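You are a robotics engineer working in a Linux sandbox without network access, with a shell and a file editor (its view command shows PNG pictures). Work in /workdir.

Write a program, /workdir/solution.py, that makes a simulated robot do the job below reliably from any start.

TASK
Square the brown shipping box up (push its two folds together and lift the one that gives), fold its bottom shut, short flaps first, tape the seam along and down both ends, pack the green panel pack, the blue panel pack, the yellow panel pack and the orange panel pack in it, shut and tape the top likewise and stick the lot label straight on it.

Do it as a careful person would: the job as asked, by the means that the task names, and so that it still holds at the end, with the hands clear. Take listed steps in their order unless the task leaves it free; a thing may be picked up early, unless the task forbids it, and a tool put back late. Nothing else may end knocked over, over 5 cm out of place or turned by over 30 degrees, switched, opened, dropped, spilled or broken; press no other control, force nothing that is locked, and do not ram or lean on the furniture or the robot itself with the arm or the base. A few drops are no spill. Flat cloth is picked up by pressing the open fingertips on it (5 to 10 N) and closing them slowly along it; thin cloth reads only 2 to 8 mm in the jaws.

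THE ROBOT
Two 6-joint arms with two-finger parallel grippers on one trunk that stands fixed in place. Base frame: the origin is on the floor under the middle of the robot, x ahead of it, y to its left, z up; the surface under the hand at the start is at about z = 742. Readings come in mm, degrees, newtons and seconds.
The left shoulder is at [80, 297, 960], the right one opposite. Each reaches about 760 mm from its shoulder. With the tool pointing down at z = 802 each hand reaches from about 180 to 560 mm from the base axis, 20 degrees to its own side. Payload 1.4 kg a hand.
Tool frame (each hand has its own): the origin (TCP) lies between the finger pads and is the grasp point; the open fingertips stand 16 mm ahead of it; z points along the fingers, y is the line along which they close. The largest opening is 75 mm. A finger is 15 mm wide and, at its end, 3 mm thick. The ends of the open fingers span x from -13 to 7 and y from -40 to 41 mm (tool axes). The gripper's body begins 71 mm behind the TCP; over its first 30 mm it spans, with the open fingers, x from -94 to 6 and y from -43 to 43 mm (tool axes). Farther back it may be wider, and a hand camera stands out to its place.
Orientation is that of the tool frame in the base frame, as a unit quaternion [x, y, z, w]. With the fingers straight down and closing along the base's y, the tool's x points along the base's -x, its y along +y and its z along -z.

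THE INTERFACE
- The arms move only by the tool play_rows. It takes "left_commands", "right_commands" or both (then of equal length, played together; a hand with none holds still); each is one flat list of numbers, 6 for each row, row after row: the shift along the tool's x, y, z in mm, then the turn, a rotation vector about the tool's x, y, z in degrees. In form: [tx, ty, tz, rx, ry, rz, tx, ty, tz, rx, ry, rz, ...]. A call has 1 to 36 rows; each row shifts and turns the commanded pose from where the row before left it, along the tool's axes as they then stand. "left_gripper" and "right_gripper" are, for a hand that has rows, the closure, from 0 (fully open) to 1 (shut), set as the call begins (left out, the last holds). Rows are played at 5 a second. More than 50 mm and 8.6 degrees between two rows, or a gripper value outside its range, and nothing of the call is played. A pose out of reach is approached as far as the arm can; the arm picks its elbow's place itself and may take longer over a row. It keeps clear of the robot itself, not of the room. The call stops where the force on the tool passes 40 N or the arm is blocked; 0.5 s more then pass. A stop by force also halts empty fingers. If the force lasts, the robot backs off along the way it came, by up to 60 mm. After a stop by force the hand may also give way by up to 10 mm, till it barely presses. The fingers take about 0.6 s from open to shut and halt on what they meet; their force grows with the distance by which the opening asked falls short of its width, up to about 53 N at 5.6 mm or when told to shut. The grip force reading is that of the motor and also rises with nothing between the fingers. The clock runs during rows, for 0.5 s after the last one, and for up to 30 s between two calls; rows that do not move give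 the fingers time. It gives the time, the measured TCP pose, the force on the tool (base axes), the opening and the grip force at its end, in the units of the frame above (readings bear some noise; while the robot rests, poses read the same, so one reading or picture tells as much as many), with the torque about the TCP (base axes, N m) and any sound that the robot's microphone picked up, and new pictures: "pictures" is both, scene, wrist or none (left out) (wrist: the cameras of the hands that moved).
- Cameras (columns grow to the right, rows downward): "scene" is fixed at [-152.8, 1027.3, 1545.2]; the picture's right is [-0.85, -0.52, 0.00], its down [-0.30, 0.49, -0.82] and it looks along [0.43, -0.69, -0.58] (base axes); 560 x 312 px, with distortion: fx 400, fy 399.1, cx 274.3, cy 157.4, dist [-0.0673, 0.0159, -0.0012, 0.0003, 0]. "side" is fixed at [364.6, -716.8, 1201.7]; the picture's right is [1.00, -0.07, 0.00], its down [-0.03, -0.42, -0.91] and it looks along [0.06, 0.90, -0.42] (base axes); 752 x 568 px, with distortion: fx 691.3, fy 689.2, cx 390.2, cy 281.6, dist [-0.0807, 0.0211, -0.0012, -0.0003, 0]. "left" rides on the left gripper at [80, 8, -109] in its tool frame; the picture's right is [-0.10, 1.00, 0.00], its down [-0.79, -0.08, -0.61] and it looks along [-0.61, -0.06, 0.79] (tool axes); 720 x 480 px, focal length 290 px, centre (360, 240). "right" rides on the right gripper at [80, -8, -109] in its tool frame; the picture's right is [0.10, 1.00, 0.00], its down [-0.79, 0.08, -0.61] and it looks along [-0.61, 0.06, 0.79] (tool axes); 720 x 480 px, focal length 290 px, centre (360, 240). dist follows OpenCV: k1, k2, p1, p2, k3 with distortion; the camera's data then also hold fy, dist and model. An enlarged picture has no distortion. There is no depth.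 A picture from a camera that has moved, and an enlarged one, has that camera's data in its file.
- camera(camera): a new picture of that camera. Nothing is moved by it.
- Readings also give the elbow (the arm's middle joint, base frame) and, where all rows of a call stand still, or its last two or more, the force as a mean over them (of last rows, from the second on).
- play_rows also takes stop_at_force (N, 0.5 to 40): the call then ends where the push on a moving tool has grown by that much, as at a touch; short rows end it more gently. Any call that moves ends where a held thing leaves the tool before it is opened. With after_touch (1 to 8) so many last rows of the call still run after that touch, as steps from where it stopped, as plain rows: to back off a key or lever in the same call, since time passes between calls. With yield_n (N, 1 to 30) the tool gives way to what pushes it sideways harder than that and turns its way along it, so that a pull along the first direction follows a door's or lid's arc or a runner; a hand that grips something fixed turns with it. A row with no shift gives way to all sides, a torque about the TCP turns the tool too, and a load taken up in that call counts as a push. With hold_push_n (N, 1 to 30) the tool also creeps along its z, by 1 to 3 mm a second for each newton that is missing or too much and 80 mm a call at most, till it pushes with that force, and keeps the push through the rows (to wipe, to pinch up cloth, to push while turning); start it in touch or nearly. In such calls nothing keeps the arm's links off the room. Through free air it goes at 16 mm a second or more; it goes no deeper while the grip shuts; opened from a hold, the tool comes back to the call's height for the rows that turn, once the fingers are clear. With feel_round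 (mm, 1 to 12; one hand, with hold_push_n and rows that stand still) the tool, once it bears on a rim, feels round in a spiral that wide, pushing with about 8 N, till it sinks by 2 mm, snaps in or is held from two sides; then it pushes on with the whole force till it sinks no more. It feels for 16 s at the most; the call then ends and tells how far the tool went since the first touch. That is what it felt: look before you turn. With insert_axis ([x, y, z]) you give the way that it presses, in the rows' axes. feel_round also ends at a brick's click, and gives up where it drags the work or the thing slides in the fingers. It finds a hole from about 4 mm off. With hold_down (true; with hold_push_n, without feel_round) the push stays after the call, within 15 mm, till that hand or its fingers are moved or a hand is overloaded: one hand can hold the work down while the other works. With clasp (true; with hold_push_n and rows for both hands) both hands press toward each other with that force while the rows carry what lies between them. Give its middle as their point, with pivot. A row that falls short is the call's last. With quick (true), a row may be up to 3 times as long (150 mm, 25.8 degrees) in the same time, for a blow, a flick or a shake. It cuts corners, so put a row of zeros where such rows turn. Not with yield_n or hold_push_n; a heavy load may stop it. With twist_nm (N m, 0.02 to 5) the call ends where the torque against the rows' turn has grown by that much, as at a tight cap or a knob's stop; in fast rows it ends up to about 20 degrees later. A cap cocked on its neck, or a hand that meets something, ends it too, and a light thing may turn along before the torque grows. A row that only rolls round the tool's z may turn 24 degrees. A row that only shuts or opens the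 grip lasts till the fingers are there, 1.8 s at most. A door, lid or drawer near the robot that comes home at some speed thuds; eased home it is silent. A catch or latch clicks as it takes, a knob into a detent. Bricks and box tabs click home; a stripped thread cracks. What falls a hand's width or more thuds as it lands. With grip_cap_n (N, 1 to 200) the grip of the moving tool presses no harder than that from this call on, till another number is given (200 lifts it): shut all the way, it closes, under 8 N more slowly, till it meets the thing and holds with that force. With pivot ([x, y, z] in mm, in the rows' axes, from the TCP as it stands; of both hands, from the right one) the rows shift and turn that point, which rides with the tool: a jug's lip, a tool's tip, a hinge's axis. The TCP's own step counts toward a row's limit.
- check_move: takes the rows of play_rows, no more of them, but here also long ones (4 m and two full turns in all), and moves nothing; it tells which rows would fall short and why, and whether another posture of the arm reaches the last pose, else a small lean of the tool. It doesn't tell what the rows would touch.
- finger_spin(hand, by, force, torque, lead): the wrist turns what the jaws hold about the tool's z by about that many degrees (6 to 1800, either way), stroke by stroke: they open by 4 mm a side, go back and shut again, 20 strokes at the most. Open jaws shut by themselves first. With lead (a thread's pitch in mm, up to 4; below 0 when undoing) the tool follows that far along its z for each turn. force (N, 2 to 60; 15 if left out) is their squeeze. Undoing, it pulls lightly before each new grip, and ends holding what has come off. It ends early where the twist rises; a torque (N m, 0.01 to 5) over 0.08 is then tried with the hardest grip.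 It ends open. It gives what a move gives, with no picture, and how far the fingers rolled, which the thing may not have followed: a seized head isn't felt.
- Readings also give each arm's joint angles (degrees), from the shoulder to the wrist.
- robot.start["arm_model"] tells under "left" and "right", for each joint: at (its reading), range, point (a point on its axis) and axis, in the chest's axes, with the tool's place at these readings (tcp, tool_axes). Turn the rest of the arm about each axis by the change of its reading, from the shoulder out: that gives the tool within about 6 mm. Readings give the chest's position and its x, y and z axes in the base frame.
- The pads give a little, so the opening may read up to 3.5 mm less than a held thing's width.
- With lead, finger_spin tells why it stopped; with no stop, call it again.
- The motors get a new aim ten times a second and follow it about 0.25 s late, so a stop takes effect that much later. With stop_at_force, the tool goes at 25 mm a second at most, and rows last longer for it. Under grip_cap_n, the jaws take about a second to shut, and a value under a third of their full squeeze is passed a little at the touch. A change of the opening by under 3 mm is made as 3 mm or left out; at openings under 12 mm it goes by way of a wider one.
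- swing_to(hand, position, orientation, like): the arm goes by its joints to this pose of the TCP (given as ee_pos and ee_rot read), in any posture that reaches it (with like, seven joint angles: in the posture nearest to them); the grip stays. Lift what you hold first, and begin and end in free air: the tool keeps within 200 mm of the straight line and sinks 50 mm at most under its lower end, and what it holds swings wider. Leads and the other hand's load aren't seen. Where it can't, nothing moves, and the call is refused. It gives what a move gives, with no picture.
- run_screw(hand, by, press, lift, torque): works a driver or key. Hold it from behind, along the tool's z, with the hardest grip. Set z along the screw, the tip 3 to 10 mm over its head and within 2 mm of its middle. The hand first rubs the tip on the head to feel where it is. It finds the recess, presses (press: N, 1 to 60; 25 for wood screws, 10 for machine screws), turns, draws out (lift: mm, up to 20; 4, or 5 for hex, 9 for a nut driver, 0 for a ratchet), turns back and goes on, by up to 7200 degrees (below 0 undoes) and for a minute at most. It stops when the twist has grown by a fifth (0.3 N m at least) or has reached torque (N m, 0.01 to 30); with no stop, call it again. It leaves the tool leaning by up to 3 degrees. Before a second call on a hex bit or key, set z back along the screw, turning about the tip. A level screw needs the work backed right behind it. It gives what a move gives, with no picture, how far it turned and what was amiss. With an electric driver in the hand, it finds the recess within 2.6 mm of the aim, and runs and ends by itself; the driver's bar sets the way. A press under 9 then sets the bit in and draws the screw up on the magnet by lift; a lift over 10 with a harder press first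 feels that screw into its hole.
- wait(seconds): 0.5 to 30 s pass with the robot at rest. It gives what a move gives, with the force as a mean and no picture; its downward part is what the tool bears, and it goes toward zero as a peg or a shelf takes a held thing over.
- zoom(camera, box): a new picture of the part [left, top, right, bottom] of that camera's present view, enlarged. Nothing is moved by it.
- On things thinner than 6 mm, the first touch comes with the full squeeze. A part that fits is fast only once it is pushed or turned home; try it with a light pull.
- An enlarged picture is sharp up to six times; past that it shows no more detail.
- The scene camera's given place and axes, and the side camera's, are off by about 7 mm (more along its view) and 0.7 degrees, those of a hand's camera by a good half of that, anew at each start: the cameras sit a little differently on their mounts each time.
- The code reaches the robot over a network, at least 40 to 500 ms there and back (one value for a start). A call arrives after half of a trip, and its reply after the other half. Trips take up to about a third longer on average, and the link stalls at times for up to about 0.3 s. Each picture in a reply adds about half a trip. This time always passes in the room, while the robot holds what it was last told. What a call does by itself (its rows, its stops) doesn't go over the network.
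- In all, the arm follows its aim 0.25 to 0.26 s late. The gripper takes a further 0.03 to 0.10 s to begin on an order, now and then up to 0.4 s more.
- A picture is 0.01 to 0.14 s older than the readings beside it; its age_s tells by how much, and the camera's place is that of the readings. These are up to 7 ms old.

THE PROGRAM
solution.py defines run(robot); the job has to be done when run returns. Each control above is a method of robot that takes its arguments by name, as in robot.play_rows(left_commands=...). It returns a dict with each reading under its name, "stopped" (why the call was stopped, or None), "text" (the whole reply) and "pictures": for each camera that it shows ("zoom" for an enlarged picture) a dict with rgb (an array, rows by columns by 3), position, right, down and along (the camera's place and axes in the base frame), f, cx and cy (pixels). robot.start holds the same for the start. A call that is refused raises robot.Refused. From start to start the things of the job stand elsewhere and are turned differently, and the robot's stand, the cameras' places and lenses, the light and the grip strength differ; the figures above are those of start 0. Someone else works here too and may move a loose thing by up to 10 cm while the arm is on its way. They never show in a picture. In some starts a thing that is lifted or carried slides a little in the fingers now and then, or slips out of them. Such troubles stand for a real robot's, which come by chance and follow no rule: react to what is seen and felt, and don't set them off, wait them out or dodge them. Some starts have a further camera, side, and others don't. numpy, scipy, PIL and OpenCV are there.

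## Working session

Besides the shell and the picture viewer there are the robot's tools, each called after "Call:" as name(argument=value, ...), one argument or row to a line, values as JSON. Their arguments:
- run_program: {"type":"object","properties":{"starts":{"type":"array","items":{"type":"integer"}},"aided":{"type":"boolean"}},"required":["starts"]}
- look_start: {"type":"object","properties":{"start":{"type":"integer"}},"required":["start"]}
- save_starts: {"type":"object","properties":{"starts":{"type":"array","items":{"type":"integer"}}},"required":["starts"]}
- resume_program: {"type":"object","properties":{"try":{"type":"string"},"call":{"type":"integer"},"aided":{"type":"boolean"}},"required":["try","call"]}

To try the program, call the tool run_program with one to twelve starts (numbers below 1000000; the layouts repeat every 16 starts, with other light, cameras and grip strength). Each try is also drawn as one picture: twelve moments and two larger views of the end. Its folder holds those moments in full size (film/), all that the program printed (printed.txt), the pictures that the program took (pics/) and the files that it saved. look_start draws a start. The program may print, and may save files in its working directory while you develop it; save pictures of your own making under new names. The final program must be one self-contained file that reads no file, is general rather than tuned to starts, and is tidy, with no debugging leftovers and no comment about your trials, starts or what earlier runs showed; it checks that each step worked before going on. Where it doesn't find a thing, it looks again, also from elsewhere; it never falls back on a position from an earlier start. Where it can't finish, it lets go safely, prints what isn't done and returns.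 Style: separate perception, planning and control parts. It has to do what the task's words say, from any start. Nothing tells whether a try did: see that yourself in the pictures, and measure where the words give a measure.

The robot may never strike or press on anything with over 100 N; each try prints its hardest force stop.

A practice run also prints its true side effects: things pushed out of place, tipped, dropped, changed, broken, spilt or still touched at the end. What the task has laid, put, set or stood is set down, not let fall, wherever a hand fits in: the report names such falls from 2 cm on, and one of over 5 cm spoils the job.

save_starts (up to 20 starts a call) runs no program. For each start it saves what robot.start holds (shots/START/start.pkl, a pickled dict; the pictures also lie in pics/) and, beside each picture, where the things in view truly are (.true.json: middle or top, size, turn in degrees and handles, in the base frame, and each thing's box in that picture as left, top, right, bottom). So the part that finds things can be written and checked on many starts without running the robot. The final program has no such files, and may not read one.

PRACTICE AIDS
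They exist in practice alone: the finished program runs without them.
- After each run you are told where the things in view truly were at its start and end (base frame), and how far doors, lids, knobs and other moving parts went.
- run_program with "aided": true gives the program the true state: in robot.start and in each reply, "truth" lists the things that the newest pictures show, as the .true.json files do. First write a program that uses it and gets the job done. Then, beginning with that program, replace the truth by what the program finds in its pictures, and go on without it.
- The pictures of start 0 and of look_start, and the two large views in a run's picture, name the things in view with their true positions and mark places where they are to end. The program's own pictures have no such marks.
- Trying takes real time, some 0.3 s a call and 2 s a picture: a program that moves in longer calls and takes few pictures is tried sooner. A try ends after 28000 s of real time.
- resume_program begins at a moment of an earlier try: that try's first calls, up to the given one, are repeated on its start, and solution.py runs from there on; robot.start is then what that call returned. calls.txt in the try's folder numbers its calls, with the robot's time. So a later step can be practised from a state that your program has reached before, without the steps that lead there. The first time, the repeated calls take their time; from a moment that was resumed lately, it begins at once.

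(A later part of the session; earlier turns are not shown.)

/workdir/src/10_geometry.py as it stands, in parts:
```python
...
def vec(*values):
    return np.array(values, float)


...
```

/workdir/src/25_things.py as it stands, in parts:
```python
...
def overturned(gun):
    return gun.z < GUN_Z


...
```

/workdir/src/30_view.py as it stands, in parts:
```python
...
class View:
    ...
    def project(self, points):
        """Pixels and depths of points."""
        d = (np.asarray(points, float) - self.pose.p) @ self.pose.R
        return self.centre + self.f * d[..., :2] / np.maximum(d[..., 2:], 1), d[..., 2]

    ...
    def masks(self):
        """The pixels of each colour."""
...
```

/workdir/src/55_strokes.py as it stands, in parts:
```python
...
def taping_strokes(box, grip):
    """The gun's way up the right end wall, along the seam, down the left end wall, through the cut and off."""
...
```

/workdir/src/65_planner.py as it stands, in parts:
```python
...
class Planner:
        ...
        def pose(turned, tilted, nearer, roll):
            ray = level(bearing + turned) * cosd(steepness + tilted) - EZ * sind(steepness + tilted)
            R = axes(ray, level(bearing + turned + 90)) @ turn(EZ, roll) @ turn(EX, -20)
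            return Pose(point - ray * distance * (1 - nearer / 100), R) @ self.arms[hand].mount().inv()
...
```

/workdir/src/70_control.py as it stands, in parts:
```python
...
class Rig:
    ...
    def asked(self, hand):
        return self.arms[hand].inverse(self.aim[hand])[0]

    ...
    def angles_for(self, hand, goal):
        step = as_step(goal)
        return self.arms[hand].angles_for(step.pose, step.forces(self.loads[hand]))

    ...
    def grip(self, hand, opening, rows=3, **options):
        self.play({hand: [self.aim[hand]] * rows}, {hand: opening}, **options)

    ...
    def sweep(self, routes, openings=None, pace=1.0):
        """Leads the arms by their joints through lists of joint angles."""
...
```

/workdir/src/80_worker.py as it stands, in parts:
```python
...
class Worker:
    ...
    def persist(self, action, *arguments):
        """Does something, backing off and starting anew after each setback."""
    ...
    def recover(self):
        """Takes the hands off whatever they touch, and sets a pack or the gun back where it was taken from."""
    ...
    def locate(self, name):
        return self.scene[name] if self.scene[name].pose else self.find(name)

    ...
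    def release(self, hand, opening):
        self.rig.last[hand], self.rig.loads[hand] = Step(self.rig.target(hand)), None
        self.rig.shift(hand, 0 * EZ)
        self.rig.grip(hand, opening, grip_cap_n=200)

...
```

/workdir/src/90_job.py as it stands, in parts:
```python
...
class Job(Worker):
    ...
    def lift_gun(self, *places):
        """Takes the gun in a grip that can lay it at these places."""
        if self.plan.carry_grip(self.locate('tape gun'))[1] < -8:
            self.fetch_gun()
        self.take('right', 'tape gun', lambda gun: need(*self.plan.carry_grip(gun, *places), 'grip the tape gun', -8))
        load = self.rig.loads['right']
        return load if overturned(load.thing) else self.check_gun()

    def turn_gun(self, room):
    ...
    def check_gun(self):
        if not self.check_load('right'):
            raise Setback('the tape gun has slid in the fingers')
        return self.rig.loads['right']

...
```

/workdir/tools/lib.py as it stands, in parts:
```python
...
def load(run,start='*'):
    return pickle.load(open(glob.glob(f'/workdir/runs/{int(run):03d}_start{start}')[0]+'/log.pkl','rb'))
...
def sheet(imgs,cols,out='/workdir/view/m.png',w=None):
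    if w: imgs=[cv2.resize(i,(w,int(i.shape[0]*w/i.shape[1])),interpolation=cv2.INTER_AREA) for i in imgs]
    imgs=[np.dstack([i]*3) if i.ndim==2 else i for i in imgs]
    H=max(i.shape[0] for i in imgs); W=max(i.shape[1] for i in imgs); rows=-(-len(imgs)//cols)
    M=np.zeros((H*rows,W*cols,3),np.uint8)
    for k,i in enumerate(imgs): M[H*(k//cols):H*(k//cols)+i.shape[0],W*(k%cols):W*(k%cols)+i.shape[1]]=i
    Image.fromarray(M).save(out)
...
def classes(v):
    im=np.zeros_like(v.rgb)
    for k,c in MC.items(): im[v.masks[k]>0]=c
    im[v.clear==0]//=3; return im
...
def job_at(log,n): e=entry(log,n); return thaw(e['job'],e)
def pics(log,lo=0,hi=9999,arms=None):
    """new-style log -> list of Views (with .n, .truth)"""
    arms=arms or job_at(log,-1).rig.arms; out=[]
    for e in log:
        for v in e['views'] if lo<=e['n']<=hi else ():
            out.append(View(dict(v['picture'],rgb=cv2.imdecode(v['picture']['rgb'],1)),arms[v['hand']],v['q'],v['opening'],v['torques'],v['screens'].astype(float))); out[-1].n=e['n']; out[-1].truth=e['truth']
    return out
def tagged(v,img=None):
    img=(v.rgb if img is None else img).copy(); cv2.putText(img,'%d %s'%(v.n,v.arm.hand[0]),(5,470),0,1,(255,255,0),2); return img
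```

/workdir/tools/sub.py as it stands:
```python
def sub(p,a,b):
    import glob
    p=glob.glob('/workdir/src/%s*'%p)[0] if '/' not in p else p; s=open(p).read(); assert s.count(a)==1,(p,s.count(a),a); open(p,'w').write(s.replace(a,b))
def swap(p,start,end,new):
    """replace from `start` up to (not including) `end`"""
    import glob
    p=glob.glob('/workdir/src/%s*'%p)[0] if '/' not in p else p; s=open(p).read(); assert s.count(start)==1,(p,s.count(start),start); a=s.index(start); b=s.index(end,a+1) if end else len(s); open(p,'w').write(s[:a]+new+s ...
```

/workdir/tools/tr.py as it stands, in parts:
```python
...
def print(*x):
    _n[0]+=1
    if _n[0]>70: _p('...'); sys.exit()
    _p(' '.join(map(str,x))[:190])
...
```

```bash
cd /workdir && python3 tools/tr.py 111 199 700 800 -t gun -h | cut -c1-170
```

```text
700 1190s find>look_around>look L  l[371,387,1003] F[0,0,0] w75.0 gun(664,-457,769)y115 t2
716 1202s main>find>look_around    
       see tape gun [ 666.5 -459.6  768.8] 115.1 [] share 0.84 doubt 0.66 | need reach the tape gun 15.9
719 1208s main>fetch_gun>take    
       see tape gun [ 663.1 -457.6  769.3] 115.3 [] share 1.0 doubt 2.75
724 1218s fetch_gun>take>grip R  r[663,-454,784] F[1,0,0] w27.9 gun(665,-457,768)y116 t3
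726 1218s fetch_gun>take>check_load    
       load False [9. 0. 7.]
727 1221s main>fetch_gun>take R  r[648,-453,836] F[0,0,-2] w22.0 gun(652,-455,816)y112 t21
728 1225s main>fetch_gun R  r[588,-437,814] F[0,0,1] w22.6 gun(594,-442,795)y114 t20
729 1226s let_lie>release>shift R  r[576,-435,797] F[3,-1,1] w23.0 gun(581,-438,779)y115 t16
730 1227s let_lie>release>grip R  r[573,-434,792] F[1,0,0] w60.1 gun(579,-438,771)y111 t0
733 1229s main>fetch_gun>let_lie    
       see tape gun [ 578.9 -438.6  769.8] 110.3 [] share 0.88 doubt 1.81 | need grip the tape gun 10.0
736 1232s turn_gun>lift_gun>take    
       see tape gun [ 580.4 -440.   769.4] 110.7 [] share 1.0 doubt 2.76
744 1240s lift_gun>take>check_load    
       load False [9. 0. 0.]
745 1243s turn_gun>lift_gun>take R  r[580,-436,824] F[-1,0,-4] w21.8 gun(580,-439,824)y111 t1
747 1244s lift_gun>check_gun>check_load    
       load False [9. 0. 0.] | PRINT Trying again: the tape gun has slid in the fingers.
748 1246s main>take_gun_to_work>recover LR  l[194,143,1011] F[2,-1,0] w75.0 r[576,-422,866] F[0,0,-4] w21.8 gun(574,-427,866)y110 t1
749 1246s set_down>go>travel R  r[582,-435,892] F[-5,0,-5] w21.8 gun(581,-437,893)y111 t2
751 1247s recover>set_down>check_load    
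       load False [9. 0. 0.]
752 1250s take_gun_to_work>recover>set_down R  r[584,-435,790] F[0,1,-4] w21.8 gun(583,-438,790)y111 t1
753 1252s take_gun_to_work>recover>set_down R  r[584,-435,780] F[-5,1,-4] w21.8 gun(583,-438,781)y111 t1
754 1252s let_lie>release>shift R  r[581,-435,771] F[0,0,0] w21.8 gun(580,-437,772)y111 t1
755 1254s let_lie>release>grip R  r[581,-434,771] F[0,0,-1] w59.8 gun(580,-437,771)y111 t0
758 1256s recover>set_down>let_lie    
       see tape gun [ 581.5 -440.4  769.7] 110.4 [] share 0.96 doubt 1.65 | need grip the tape gun 10.0
761 1258s turn_gun>lift_gun>take    
       see tape gun [ 582.1 -441.2  769.7] 110.4 [] share 1.0 doubt 2.84
767 1266s lift_gun>take>grip R  r[580,-436,769] F[0,0,1] w21.8 gun(580,-437,771)y110 t0
769 1266s lift_gun>take>check_load    
       load False [9. 0. 0.]
770 1269s turn_gun>lift_gun>take R  r[582,-436,828] F[6,-2,-4] w21.8 gun(581,-439,827)y110 t1
771 1270s check_gun>check_load>look R  r[582,-436,827] F[1,0,-4] w21.8 gun(581,-439,828)y110 t1
772 1270s lift_gun>check_gun>check_load    
       load False [9. 0. 0.] | PRINT Trying again: the tape gun has slid in the fingers.
773 1272s main>take_gun_to_work>recover LR  l[192,142,1011] F[1,0,0] w75.0 r[578,-423,871] F[2,0,-3] w21.8 gun(577,-428,871)y110 t1
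774 1272s set_down>go>travel R  r[585,-434,894] F[4,0,-3] w21.8 gun(585,-436,894)y110 t2
776 1273s recover>set_down>check_load    
       load False [9. 0. 0.]
777 1276s take_gun_to_work>recover>set_down R  r[586,-436,788] F[-2,0,-5] w21.8 gun(585,-438,790)y110 t2
778 1278s take_gun_to_work>recover>set_down R  r[586,-436,780] F[-1,1,-3] w21.8 gun(585,-438,781)y110 t2
779 1278s let_lie>release>shift R  r[584,-436,772] F[-5,1,0] w21.8 gun(583,-438,774)y110 t1
780 1280s let_lie>release>grip R  r[583,-436,772] F[1,0,0] w59.8 gun(584,-438,771)y110 t0
783 1282s recover>set_down>let_lie    
       see tape gun [ 584.5 -440.7  769.6] 109.8 [] share 0.96 doubt 1.64 | need grip the tape gun 10.0
786 1284s turn_gun>lift_gun>take    
       see tape gun [ 585.3 -440.8  769.5] 110.1 [] share 1.0 doubt 2.57
792 1291s lift_gun>take>grip R  r[584,-435,771] F[2,0,1] w21.8 gun(583,-438,771)y110 t0
794 1292s lift_gun>take>check_load    
       load False [9. 0. 0.]
795 1294s turn_gun>lift_gun>take R  r[586,-434,823] F[-4,1,-4] w21.8 gun(584,-439,822)y110 t0
797 1295s lift_gun>check_gun>check_load    
       load False [9. 0. 0.] | PRINT Trying again: the tape gun has slid in the fingers.
798 1297s main>take_gun_to_work>recover LR  l[190,140,1011] F[1,0,0] w75.0 r[580,-422,865] F[1,0,-4] w21.8 gun(579,-427,864)y110 t1
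799 1298s set_down>go>travel R  r[589,-433,893] F[-4,1,-5] w21.8 gun(589,-435,893)y110 t2
800 1299s set_down>check_load>look R  r[589,-434,890] F[-2,0,-5] w21.8 gun(588,-436,889)y110 t1
```

```bash
cd /workdir && cat > /tmp/a.py <<'E'
exec(open('tools/lib.py').read())
import collections
ims=[]
for d in sorted(glob.glob('runs/*_start*')):
    run,st=os.path.basename(d).split('_start')
    if int(run) not in (107,110,111) : continue
    L=load(run,st); out=[]
    for k,e in enumerate(L):
        for s in e['say']:
            if s.startswith('load') and any(w in e['where'] for w in ('lift_gun',)):
                j=job_at(L,e['n']) if 'job' in e else None
                out.append((e['n'],s[5:]))
    print(run,st,out[:6])
L=load(111,199)
vs=pics(L,743,747)
sheet([tagged(v) for v in vs[:1]]+[classes(vs[0])],2)
E
python3 /tmp/a.py | cut -c1-220
```

```text
107 180 [(198, 'True [16.2  0.2 -2.6]'), (201, 'True [16.3  0.3 -3. ]'), (636, 'True [15.4 -0.3 -2.3]'), (639, 'True [15.  -0.3 -2.2]')]
107 181 [(182, 'True [13.2  0.4 -3.8]'), (185, 'True [13.2  0.6 -4.6]'), (554, 'True [15.9  0.7 -1.7]'), (557, 'True [16.   0.9 -1.3]')]
107 182 [(197, 'True [13.7  0.3 -4.1]'), (200, 'True [13.8  0.3 -4. ]'), (547, 'True [14.7  0.5 -3.2]'), (550, 'True [15.   0.5 -2.9]')]
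107 183 [(254, 'True [14.3  0.2  0.6]'), (257, 'True [14.4  0.2  3.2]'), (652, 'True [15.   0.4 -2.7]'), (655, 'True [15.   0.6 -3.5]')]
107 184 [(183, 'True [18.4  0.3 -6.5]'), (186, 'True [18.6  0.4 -6.8]'), (532, 'True [19.4  0.2 -7.7]'), (535, 'True [19.5  0.3 -8.5]')]
107 185 [(213, 'True [16.6  0.1  0.7]'), (216, 'True [16.6  0.3 -4. ]'), (579, 'True [18.3  0.3 -2.8]'), (582, 'True [18.2  0.4 -3.9]')]
107 186 [(192, 'True [15.1  0.2 -5. ]'), (195, 'True [15.2  0.2 -6.1]'), (588, 'True [15.9  0.2 -4.9]'), (591, 'True [16.   0.2 -6.5]')]
107 187 [(188, 'True [17.   0.1 -1.9]'), (191, 'True [18.1  0.2 -7.5]'), (629, 'True [18.9  0.2 -6.4]'), (632, 'True [18.8  0.2 -6.3]')]
107 188 []
107 189 [(172, 'True [19.8  0.1  0.4]'), (175, 'True [19.9  0.1  0.3]'), (544, 'True [18.3  0.4 -5.1]'), (547, 'True [18.3  0.4 -6.5]')]
107 190 [(212, 'True [18.5  0.2 -6.3]'), (215, 'True [18.6  0.2 -8.3]'), (606, 'True [17.5  0.1 -5. ]'), (609, 'True [17.6  0.2 -7.2]')]
107 191 [(169, 'True [15.   0.1 -3.7]'), (172, 'True [15.   0.2 -4.3]'), (652, 'True [15.6  0.1 -2. ]'), (655, 'True [15.6  0.1 -2.2]')]
110 192 [(54, 'True [20.3  0.3 -3.6]'), (57, 'True [20.5  0.4 -5. ]'), (649, 'True [17.8  0.3 -4.9]'), (652, 'True [18.4  0.5 -6.4]')]
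110 193 [(191, 'True [15.6  0.2 -4. ]'), (194, 'True [16.2  0.3 -4.1]'), (549, 'True [18.3 -0.4 -4.3]'), (552, 'True [18.3 -0.4 -4.3]')]
110 194 [(54, 'True [17.7  0.  -4.4]'), (57, 'True [17.7  0.1 -5.5]'), (183, 'True [18.7  0.2 -5.3]'), (186, 'True [18.7  0.3 -6.7]'), (345, 'True [17.   0.1 -5.4]'), (348, 'True [17.   0.2 -6.7]')]
110 195 []
110 196 [(178, 'True [13.3  0.  -3. ]'), (181, 'True [13.3 -0.1 -2.6]'), (736, 'True [16.8  0.1 -2. ]'), (739, 'True [16.7  0.1 -2.5]')]
110 197 [(183, 'True [15.7  0.3 -2.1]'), (186, 'True [15.8  0.4 -2.5]'), (556, 'True [15.8  0.2 -1.5]'), (559, 'True [15.7  0.3 -2. ]')]
110 198 [(190, 'True [13.   0.3 -3.3]'), (193, 'True [12.9  0.5 -4.3]'), (534, 'True [16.4  0.4 -1.8]'), (537, 'True [16.5  0.6 -2.4]')]
110 199 [(283, 'True [15.8  0.3 -3.5]'), (286, 'True [15.9  0.3 -1.7]')]
110 200 [(184, 'True [19.3 -0.  -1.6]'), (187, 'True [19.3 -0.  -4.4]'), (541, 'True [18.9  0.1 -5.5]'), (544, 'True [18.9  0.2 -6.5]')]
110 201 [(210, 'True [16.6  0.  -4.8]'), (213, 'True [16.7  0.1 -5.4]'), (578, 'True [16.9  0.2 -3.1]'), (581, 'True [17.3  0.3 -4.5]')]
110 202 [(192, 'True [13.3  0.2 -3.9]'), (195, 'True [13.3  0.4 -4.5]'), (590, 'True [15.1  0.4 -2.5]'), (593, 'True [15.2  0.6 -3.3]')]
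110 203 [(186, 'True [18.5  0.2 -6.3]'), (189, 'True [18.6  0.3 -6.6]')]
111 199 [(744, 'False [9. 0. 0.]'), (747, 'False [9. 0. 0.]'), (769, 'False [9. 0. 0.]'), (772, 'False [9. 0. 0.]'), (794, 'False [9. 0. 0.]'), (797, 'False [9. 0. 0.]')]
```

View /workdir/view/m.png

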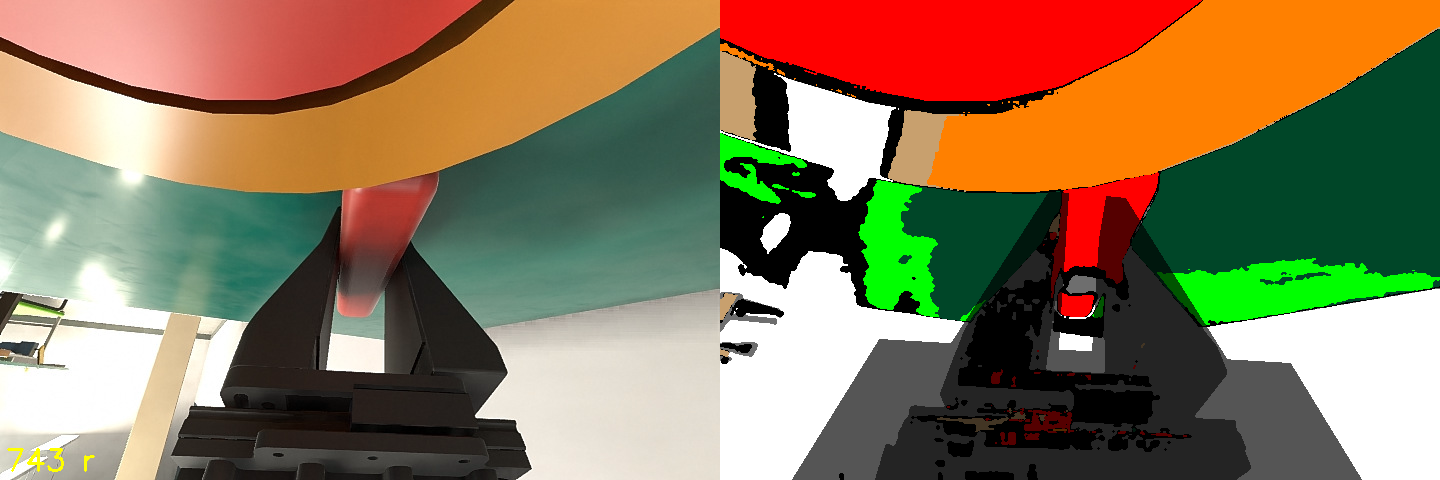

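```bash
cd /workdir && cat > /tmp/e.py <<'E'
exec(open('tools/sub.py').read())
sub('90',"        return load if overturned(load.thing) else self.check_gun()\n","        camera_over_tail = load.grip.R[0, 0] < 0\n        return self.check_gun() if camera_over_tail else load\n")
E
python3 /tmp/e.py
cat > dev/x9.py <<'E'
def main(job):
    SPY.step=11
    rig=job.rig
    for part in (.5,.8,.3,.65,.95,.4):
        job.persist(job.take_gun_to_work)
        q0=rig.asked('right'); q1=rig.angles_for('right',taping_strokes(job.scene['box'].pose, rig.loads['right'].grip)['ready'][0])[0]
        try:
            rig.sweep({'right':[q0+(q1-q0)*part]},None,.7)
            job.release('right',60)
        except Setback as e: print(e)
        rig.loads['right']=None
        rig.grip('right',60,6)
        job.recover()
        g=job.locate('tape gun'); print('fell',part,g.pose.p.round(),round(g.pose.yaw))
    job.persist(job.return_gun)
E
./build.py 110_199:692 dev/x9.py
```

```text
resume 110_start199 call 692 step 11
```

Call:
resume_program(
  try="110_start199",
  call=692,
  aided=true,
)

```text
start 199: the program ran to its end; ended at 1321 s after 135 calls; force stops 0; side effects: none; picture: runs/112_start199/film.png
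truly, at the start (base frame, mm): brown shipping box middle [363.0, -91.0, 744.0], turned -82.0 degrees; green panel pack middle [317.0, 171.0, 760.0], turned 103.0 degrees; brown shipping box inside top [319.0, -96.0, 820.0], turned -82.0 degrees; blue panel pack middle [550.0, 85.0, 760.0], turned -9.0 degrees; yellow panel pack middle [388.0, -400.0, 761.0], turned 53.0 degrees; orange panel pack middle [596.0, -414.0, 761.0], turned -40.0 degrees; lot label middle [493.0, 214.0, 815.0], turned -74.0 degrees; brown shipping box back wall middle [383.0, -239.0, 753.0], turned to 178.0 degrees (shut 90.0, open 0.0); brown shipping box right wall middle [387.0, -274.0, 746.0], turned to 2.0 degrees (shut 90.0, open 0.0); brown shipping box back bottom flap middle [294.0, -251.0, 753.0], turned to 0.0 degrees (shut 90.0, open 0.0); brown shipping box right bottom flap middle [303.0, -285.0, 746.0], turned to -0.0 degrees (shut 90.0, open 0.0); brown shipping box back top flap middle [471.0, -228.0, 753.0], turned to 0.0 degrees (shut 90.0, open 0.0); brown shipping box right top flap middle [471.0, -263.0, 746.0], turned to -0.0 degrees (shut 90.0, open 0.0); brown shipping box front bottom flap middle [275.0, -102.0, 744.0], turned to 0.0 degrees (shut 90.0, open 0.0); brown shipping box front top flap middle [451.0, -79.0, 744.0], turned to 0.0 degrees (shut 90.0, open 0.0); brown shipping box left wall middle [358.0, -56.0, 750.0], turned to 2.0 degrees (shut 90.0, open 0.0)
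truly, at the end (base frame, mm): brown shipping box middle [453.0, 72.0, 794.0], turned -46.0 degrees; yellow panel pack middle [409.0, 53.0, 809.0], turned -47.0 degrees; lot label middle [493.0, 214.0, 815.0], turned -74.0 degrees; brown shipping box left top flap middle [350.0, 71.0, 842.0], turned to 88.7 degrees (shut 90.0, open 0.0); brown shipping box back top flap middle [369.0, -18.0, 868.0], turned to 53.2 degrees (shut 90.0, open 0.0); brown shipping box front top flap middle [432.0, 52.0, 870.0], turned to 49.2 degrees (shut 90.0, open 0.0); brown shipping box left wall middle [322.0, 97.0, 794.0], turned to 87.4 degrees (shut 90.0, open 0.0); brown shipping box back wall middle [347.0, -39.0, 794.0], turned to 92.6 degrees (shut 90.0, open 0.0); brown shipping box right top flap middle [450.0, -37.0, 840.0], turned to 91.4 degrees (shut 90.0, open 0.0); brown shipping box right wall middle [477.0, -64.0, 794.0], turned to 87.4 degrees (shut 90.0, open 0.0); brown shipping box front bottom flap middle [425.0, 46.0, 744.0], turned to 90.0 degrees (shut 90.0, open 0.0); brown shipping box right bottom flap middle [450.0, -37.0, 747.0], turned to 89.7 degrees (shut 90.0, open 0.0); label feeder middle [529.0, 224.0, 777.0], turned -74.0 degrees; red tape gun middle [624.0, -329.0, 786.0], turned 85.0 degrees
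truly, parts that move: brown shipping box back wall turns from 90 (shut) to 0 (open) degrees: 178 at the start, 92.6 to 178 on the way, 92.6 at the end; brown shipping box right wall turns from 90 (shut) to 0 (open) degrees: 2 at the start, 2 to 87.4 on the way, 87.4 at the end; brown shipping box back bottom flap turns from 90 (shut) to 0 (open) degrees: 0 at the start, 0 to 90 on the way, 90 at the end; brown shipping box right bottom flap turns from 90 (shut) to 0 (open) degrees: -0 at the start, -0 to 89.7 on the way, 89.7 at the end; brown shipping box back top flap turns from 90 (shut) to 0 (open) degrees: 0 at the start, 0 to 53.2 on the way, 53.2 at the end; brown shipping box right top flap turns from 90 (shut) to 0 (open) degrees: -0 at the start, -0 to 91.4 on the way, 91.4 at the end; brown shipping box front bottom flap turns from 90 (shut) to 0 (open) degrees: 0 at the start, 0 to 90 on the way, 90 at the end; brown shipping box front top flap turns from 90 (shut) to 0 (open) degrees: 0 at the start, 0 to 49.2 on the way, 49.2 at the end
[752] a move was stopped in row 5 (right hand): the held thing left the tool
[827] EXC step 11 Setback('the tape gun is not to be seen')
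[827] ['run:2775', 'main:2812', 'locate:2083', 'find:2043']
```

```bash
cd /workdir && python3 tools/tr.py 112 199 745 830 -t gun -h | cut -c1-170; cat > /tmp/a.py <<'E'
exec(open('tools/lib.py').read())
L=load(112,199)
vs=[v for v in pics(L,755,790) if v.arm.hand=='right']
sheet([tagged(v) for v in vs[:4]],2,w=600)
E
python3 /tmp/a.py
```

```text
745 1239s take_gun_to_work>take>grip R  r[533,-384,768] F[0,-1,1] w21.8 gun(519,-422,771)y75 t0
747 1240s take_gun_to_work>take>check_load    
       load True [44.7  0.1 -3.9]
748 1243s main>take_gun_to_work>take R  r[532,-384,822] F[-1,0,-4] w21.8 gun(518,-424,824)y75 t1
749 1245s main>take_gun_to_work>shift R  r[532,-385,913] F[-2,1,-4] w21.8 gun(519,-424,916)y75 t1
751 1246s take_gun_to_work>check_gun>check_load    
       load True [44.4  0.3 -4.4]
752 1247s main R  r[575,-350,925] F[0,0,0] w0.0 gun(604,-420,765)y85 t133 stopped:stopped in row 5 (right hand): the held thing left the tool; the comma
       PRINT a move was stopped in row 5 (right hand): the held thing left the tool
779 1274s locate>find>look_around    
       see tape gun NOT FOUND
803 1297s locate>find>look_around    
       see tape gun NOT FOUND
827 1321s locate>find>look_around    
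       see tape gun NOT FOUND
       
       PRINT EXC step 11 Setback('the tape gun is not to be seen')
       PRINT ['run:2775', 'main:2812', 'locate:2083', 'find:2043']
```

View /workdir/view/m.png

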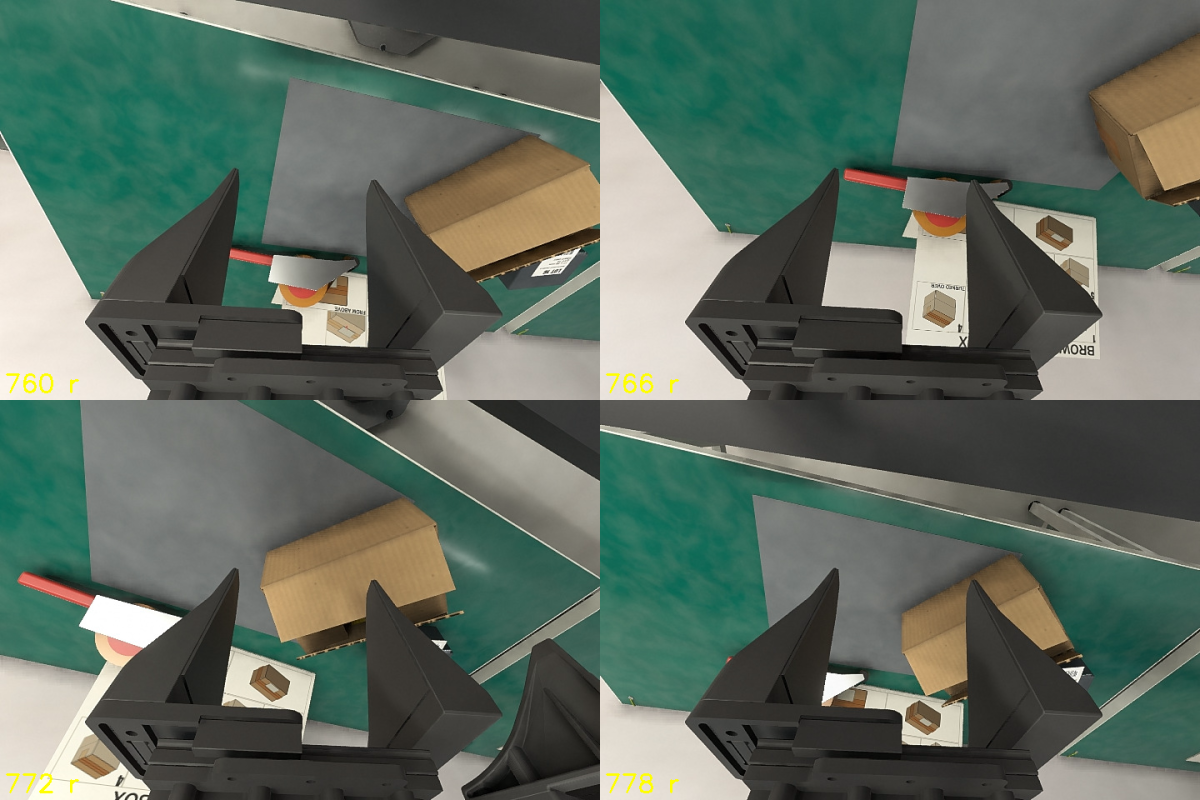

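```bash
cd /workdir && ./build.py 110_193@11 dev/x9.py
```

```text
resume 110_start193 call 469 step 11
```

Call:
resume_program(
  try="110_start193",
  call=469,
  aided=true,
)

```text
start 193: the program ran to its end; ended at 1183 s after 132 calls; force stops 0; side effects: none; picture: runs/113_start193/film.png
truly, at the start (base frame, mm): brown shipping box middle [466.0, 70.0, 744.0], turned -109.0 degrees; green panel pack middle [342.0, 334.0, 760.0], turned -118.0 degrees; brown shipping box inside top [424.0, 84.0, 820.0], turned -109.0 degrees; blue panel pack middle [492.0, 295.0, 760.0], turned -14.0 degrees; yellow panel pack middle [259.0, -202.0, 761.0], turned 96.0 degrees; orange panel pack middle [400.0, -230.0, 760.0], turned 170.0 degrees; lot label middle [507.0, 411.0, 815.0], turned -90.0 degrees; brown shipping box back bottom flap middle [333.0, -43.0, 753.0], turned to 0.0 degrees (shut 90.0, open 0.0); brown shipping box right bottom flap middle [325.0, -77.0, 746.0], turned to -0.0 degrees (shut 90.0, open 0.0); brown shipping box back wall middle [417.0, -72.0, 753.0], turned to 178.0 degrees (shut 90.0, open 0.0); brown shipping box front bottom flap middle [382.0, 99.0, 744.0], turned to 0.0 degrees (shut 90.0, open 0.0); brown shipping box left bottom flap middle [398.0, 131.0, 750.0], turned to 0.0 degrees (shut 90.0, open 0.0); brown shipping box back top flap middle [501.0, -101.0, 753.0], turned to 0.0 degrees (shut 90.0, open 0.0); brown shipping box left wall middle [478.0, 103.0, 750.0], turned to 2.0 degrees (shut 90.0, open 0.0); brown shipping box front top flap middle [550.0, 40.0, 744.0], turned to 0.0 degrees (shut 90.0, open 0.0); brown shipping box left top flap middle [558.0, 75.0, 750.0], turned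 to 0.0 degrees (shut 90.0, open 0.0)
truly, at the end (base frame, mm): brown shipping box middle [482.0, -17.0, 794.0], turned -92.0 degrees; green panel pack middle [434.0, -13.0, 767.0], turned 89.0 degrees; brown shipping box inside top [405.0, -15.0, 750.0], turned -92.0 degrees; blue panel pack middle [374.0, -12.0, 768.0], turned -92.0 degrees; yellow panel pack middle [436.0, -5.0, 808.0], turned -90.0 degrees; orange panel pack middle [371.0, -2.0, 808.0], turned -92.0 degrees; lot label middle [507.0, 411.0, 815.0], turned -90.0 degrees; brown shipping box back top flap middle [359.0, -20.0, 868.0], turned to 53.3 degrees (shut 90.0, open 0.0); brown shipping box right top flap middle [401.0, -92.0, 839.0], turned to 92.7 degrees (shut 90.0, open 0.0); brown shipping box left top flap middle [408.0, 55.0, 842.0], turned to 88.7 degrees (shut 90.0, open 0.0); brown shipping box right wall middle [401.0, -130.0, 794.0], turned to 87.4 degrees (shut 90.0, open 0.0); brown shipping box front top flap middle [453.0, -16.0, 870.0], turned to 49.1 degrees (shut 90.0, open 0.0); brown shipping box back wall middle [328.0, -19.0, 794.0], turned to 92.6 degrees (shut 90.0, open 0.0); brown shipping box left wall middle [408.0, 94.0, 794.0], turned to 87.4 degrees (shut 90.0, open 0.0); brown shipping box right bottom flap middle [401.0, -92.0, 747.0], turned to 89.7 degrees (shut 90.0, open 0.0); red tape gun middle [504.0, -211.0, 789.0], turned -162.0 degrees
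truly, parts that move: brown shipping box back bottom flap turns from 90 (shut) to 0 (open) degrees: 0 at the start, -1.5 to 90.3 on the way, 90 at the end; brown shipping box right bottom flap turns from 90 (shut) to 0 (open) degrees: -0 at the start, -0 to 166.9 on the way, 89.7 at the end; brown shipping box back wall turns from 90 (shut) to 0 (open) degrees: 178 at the start, 45 to 178 on the way, 92.6 at the end; brown shipping box front bottom flap turns from 90 (shut) to 0 (open) degrees: 0 at the start, -1.5 to 90.4 on the way, 90 at the end; brown shipping box left bottom flap turns from 90 (shut) to 0 (open) degrees: 0 at the start, 0 to 169.6 on the way, 89.7 at the end; brown shipping box back top flap turns from 90 (shut) to 0 (open) degrees: 0 at the start, -1.1 to 90.4 on the way, 53.3 at the end; brown shipping box left wall turns from 90 (shut) to 0 (open) degrees: 2 at the start, 2 to 135 on the way, 87.4 at the end; brown shipping box front top flap turns from 90 (shut) to 0 (open) degrees: 0 at the start, 0 to 89.8 on the way, 49.1 at the end
[511] fell 0.5 [ 474. -272.  769.] -136
[601] EXC step 11 Setback('the tape gun is not to be seen')
[601] ['run:2775', 'main:2812', 'locate:2083', 'find:2043']
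```

```bash
cd /workdir && python3 tools/tr.py 113 193 470 830 -t gun | grep "gun(" | cut -c1-120 | tail -8; cat > /tmp/a.py <<'E'
exec(open('tools/lib.py').read())
L=load(113,193)
vs=[v for v in pics(L,528,560) if v.arm.hand=='right']
sheet([tagged(v) for v in vs[:4]],2,w=600)
E
python3 /tmp/a.py
```

```text
484 1023s main>release>shift R   gun(426,-296,907)y-140 t43
485 1025s main>release>grip R   gun(477,-271,769)y-136 t0
521 1076s main>take_gun_to_work>take R   gun(477,-269,821)y-136 t1
522 1078s main>take_gun_to_work>shift R   gun(477,-269,911)y-136 t1
523 1079s check_gun>check_load>look R   gun(477,-269,910)y-136 t1
525 1084s main R   gun(459,-228,987)y-164 t73
526 1085s main>release>shift R   gun(455,-228,981)y-165 t71
527 1087s main>release>grip R   gun(593,-183,772)y-162 t90
```

View /workdir/view/m.png

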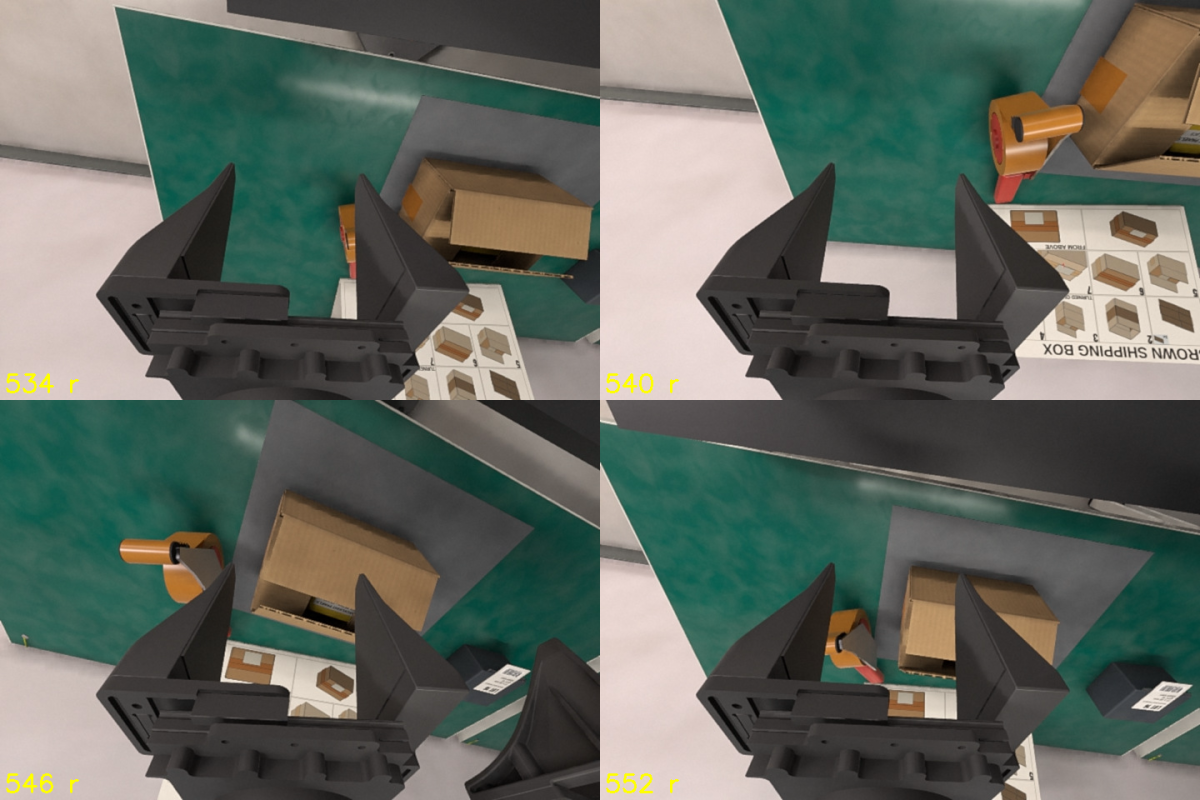

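```bash
cd /workdir && cat src/30_view.py; sed -n 60,131p src/10_geometry.py | grep -n "^def \|^class \|    def " ; cat > /tmp/a.py <<'E'
exec(open('tools/lib.py').read())
ims=[]
for run,st,lo,c in ((113,193,528,(520,-205,785)),(112,199,755,(620,-350,785))):
    L=load(run,st)
    for v in pics(L,lo):
        px,d=v.project(vec(*c))
        if d>50 and 20<px[0]<700 and 20<px[1]<460:
            x,y=int(np.clip(px[0]-100,0,520)),int(np.clip(px[1]-75,0,330))
            if ((v.masks['red']+v.masks['orange'])*v.clear)[y:y+150,x:x+200].sum()>900:
                ims+=[v.rgb[y:y+150,x:x+200],classes(v)[y:y+150,x:x+200]]
print(len(ims))
sheet(ims,8)
E
python3 /tmp/a.py
```

```text
# ======================================================================================
# Perception: pictures
# ======================================================================================

HIDDEN_BY = {'card': ('red', 'orange', 'yellow', 'blue'), 'red under plate': ('neutral',),
             **dict.fromkeys((*PACK_COLOURS, 'label on green', 'neutral'), ('card',))}


def labels_on(ground, neutral, light):
    """The narrow, mostly neutral patches that lie amid a ground colour and are lighter than it."""
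    narrow = cv2.morphologyEx(np.uint8(~ground), cv2.MORPH_TOPHAT, np.ones((55, 55)))
    count, patches = cv2.connectedComponents(cv2.morphologyEx(narrow, cv2.MORPH_OPEN, np.ones((3, 3))), connectivity=4)
    rims = cv2.dilate(patches.astype(np.uint16), np.ones((5, 5))) * (patches == 0)

    def mean(image, areas):
        return np.bincount(areas.ravel(), image.ravel(), count) / np.maximum(np.bincount(areas.ravel(), None, count), 1)
    fitting = (mean(neutral, patches) > .6) & (mean(ground, rims) > .68) & (mean(light, patches) > mean(light, rims) + .17)
    return fitting[patches] & (patches > 0)


class View:
    """A hand camera's picture, placed where that camera truly was; `screens` are spheres that may hide the scene."""

    def __init__(self, picture, arm, q, opening, torques, screens):
        self.rgb, self.arm, self.q, self.opening, self.torques = picture['rgb'], arm, q, opening, torques
        self.f, self.centre = picture['f'], vec(picture['cx'], picture['cy']) - .5
        self.read = Pose(picture['position'], axes(picture['along'], picture['right']))
        self.screens, self.outlines = screens, {}
        self.place()

    def place(self):
        """Applies the arm's present calibration."""
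        self.tool = self.arm.correction(self.q, self.torques) @ self.read @ CAMERA_MOUNT[self.arm.hand].inv()
        self.pose = self.tool @ self.arm.mount()

    def project(self, points):
        """Pixels and depths of points."""
        d = (np.asarray(points, float) - self.pose.p) @ self.pose.R
        return self.centre + self.f * d[..., :2] / np.maximum(d[..., 2:], 1), d[..., 2]

    def rays(self, pixels):
        xy = (np.asarray(pixels, float) - self.centre) / self.f
        d = np.concatenate([xy, np.ones_like(xy[..., :1])], -1) @ self.pose.R.T
        return d / np.linalg.norm(d, axis=-1, keepdims=True)

    def sample(self, image, points):
        """An image's values at the places where these points show; 0 outside the picture."""
        pixels, depths = self.project(points)
        return map_coordinates(image, np.moveaxis(pixels, -1, 0)[::-1], np.float32, order=1) * (depths > 20)

    @cached_property
    def clear(self):
        """Mask of the pixels that the robot itself does not cover."""
        mask = np.ones(self.rgb.shape[:2], np.uint8)
        finger = np.array([(11, -2, 19), (11, 7, 19), (-14, -2, 19), (-14, 7, 19),
                           (-94, -2, -66), (9, -2, -66), (9, 26, -66), (-94, 26, -66)]) + EY * self.opening / 2
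        for part in (finger, finger * (1, -1, 1), cuboid((106, 104, 65), (-43, 0, -92.5))):
            pixels = self.project(self.tool @ part)[0]
            cv2.fillConvexPoly(mask, cv2.convexHull(np.clip(pixels, -9000, 9000).astype(np.int32)), 0)
        offsets = self.screens[:, :3] - self.pose.p
        tangents = np.sqrt(np.maximum((offsets ** 2).sum(1) - (self.screens[:, 3] + 8) ** 2, 0))
        pixels = np.dstack(np.meshgrid(np.arange(3, mask.shape[1], 6), np.arange(3, mask.shape[0], 6)))
        return mask * cv2.resize((self.rays(pixels) @ offsets.T < tangents).all(2).astype(np.uint8), mask.shape[::-1])

    @cached_property
    def tints(self):
        """Logarithms of red over green, of green over blue, and of green over the gripper's grey."""
        light = np.log(cv2.GaussianBlur(self.rgb, (3, 3), .6) / self.arm.grey + .07).astype(np.float32)
        return light[..., 0] - light[..., 1], light[..., 1] - light[..., 2], light[..., 1]

    @cached_property
    def masks(self):
        """The pixels of each colour."""
        a, b, light = self.tints
        table = (a < -.22) & (b > -.02) & (b < .4)
        neutral = (np.abs(a) < .14) & (np.abs(b) < .15)
        masks = {'table': table, 'neutral': neutral, 'white': neutral & (light >= 1.05),
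                 'label on green': labels_on(table, neutral, light),
                 'green': table & (light > np.median(light[table]) + .17) if table.any() else table,
                 'card': (a > .07) & (a < .34) & (b > .17) & (b < .56), 'red': (a > .27) & (b < np.minimum(a - .18, .4)),
                 'orange': (a > .28) & (a < .85) & (b >= .5), 'deep orange': (a > .43) & (a < .85) & (b >= .5),
                 'yellow': (a > -.2) & (a <= .28) & (b >= .56), 'blue': (a < -.3) & (b < -.17)}
        masks = {name: mask.astype(np.uint8) for name, mask in {**masks, 'red under plate': masks['red']}.items()}
        for name in ('card', 'neutral'):
            masks[name] = cv2.morphologyEx(masks[name], cv2.MORPH_CLOSE, np.ones((3, 3)))
        labels = cv2.morphologyEx(masks['white'], cv2.MORPH_CLOSE, np.ones((3, 3)))
        cv2.drawContours(masks['white'], cv2.findContours(labels, cv2.RETR_EXTERNAL, cv2.CHAIN_APPROX_NONE)[0], -1, 1, -1)
        return {name: cv2.medianBlur(mask, 3) for name, mask in masks.items()}

    def known(self, colour):
        """Mask of the pixels that tell whether a thing of this colour is there, and not behind another."""
        hidden = sum((self.masks[name] for name in HIDDEN_BY.get(colour, ())), np.zeros_like(self.clear))
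        return self.clear * (cv2.dilate(cv2.erode(hidden, np.ones((3, 3))), np.ones((7, 7))) == 0)

    def outline(self, colour):
        """Each pixel's distance outside this colour's outline, and the mask of the pixels that count."""
        if colour not in self.outlines:
            mask, known = self.masks[colour], self.known(colour)
            outside, inside = (np.minimum(cv2.distanceTransform(1 - side * known, cv2.DIST_L2, 5), 500) for side in (mask, 1 - mask))
            distance = cv2.GaussianBlur(outside - inside + mask - np.float32(.5), (3, 3), .8)
            self.outlines[colour] = distance, cv2.erode(known, np.ones((7, 7)), borderValue=0)
        return self.outlines[colour]


2:def skew(v):
10:def from_rotvec(v):
14:def to_rotvec(R):
18:def turn(axis, angle):
22:def axes(z, x):
32:class Pose:
35:    def __init__(self, p=(0, 0, 0), R=np.eye(3)):
38:    def __matmul__(self, other):
44:    def yaw(self):
47:    def inv(self):
50:    def moved(self, shift):
53:    def turned(self, axis, angle, about):
57:    def blend(self, other, part):
60:    def gap(self, other):
65:def flat_pose(centre, yaw):
69:def at_height(pose, z):
48
```

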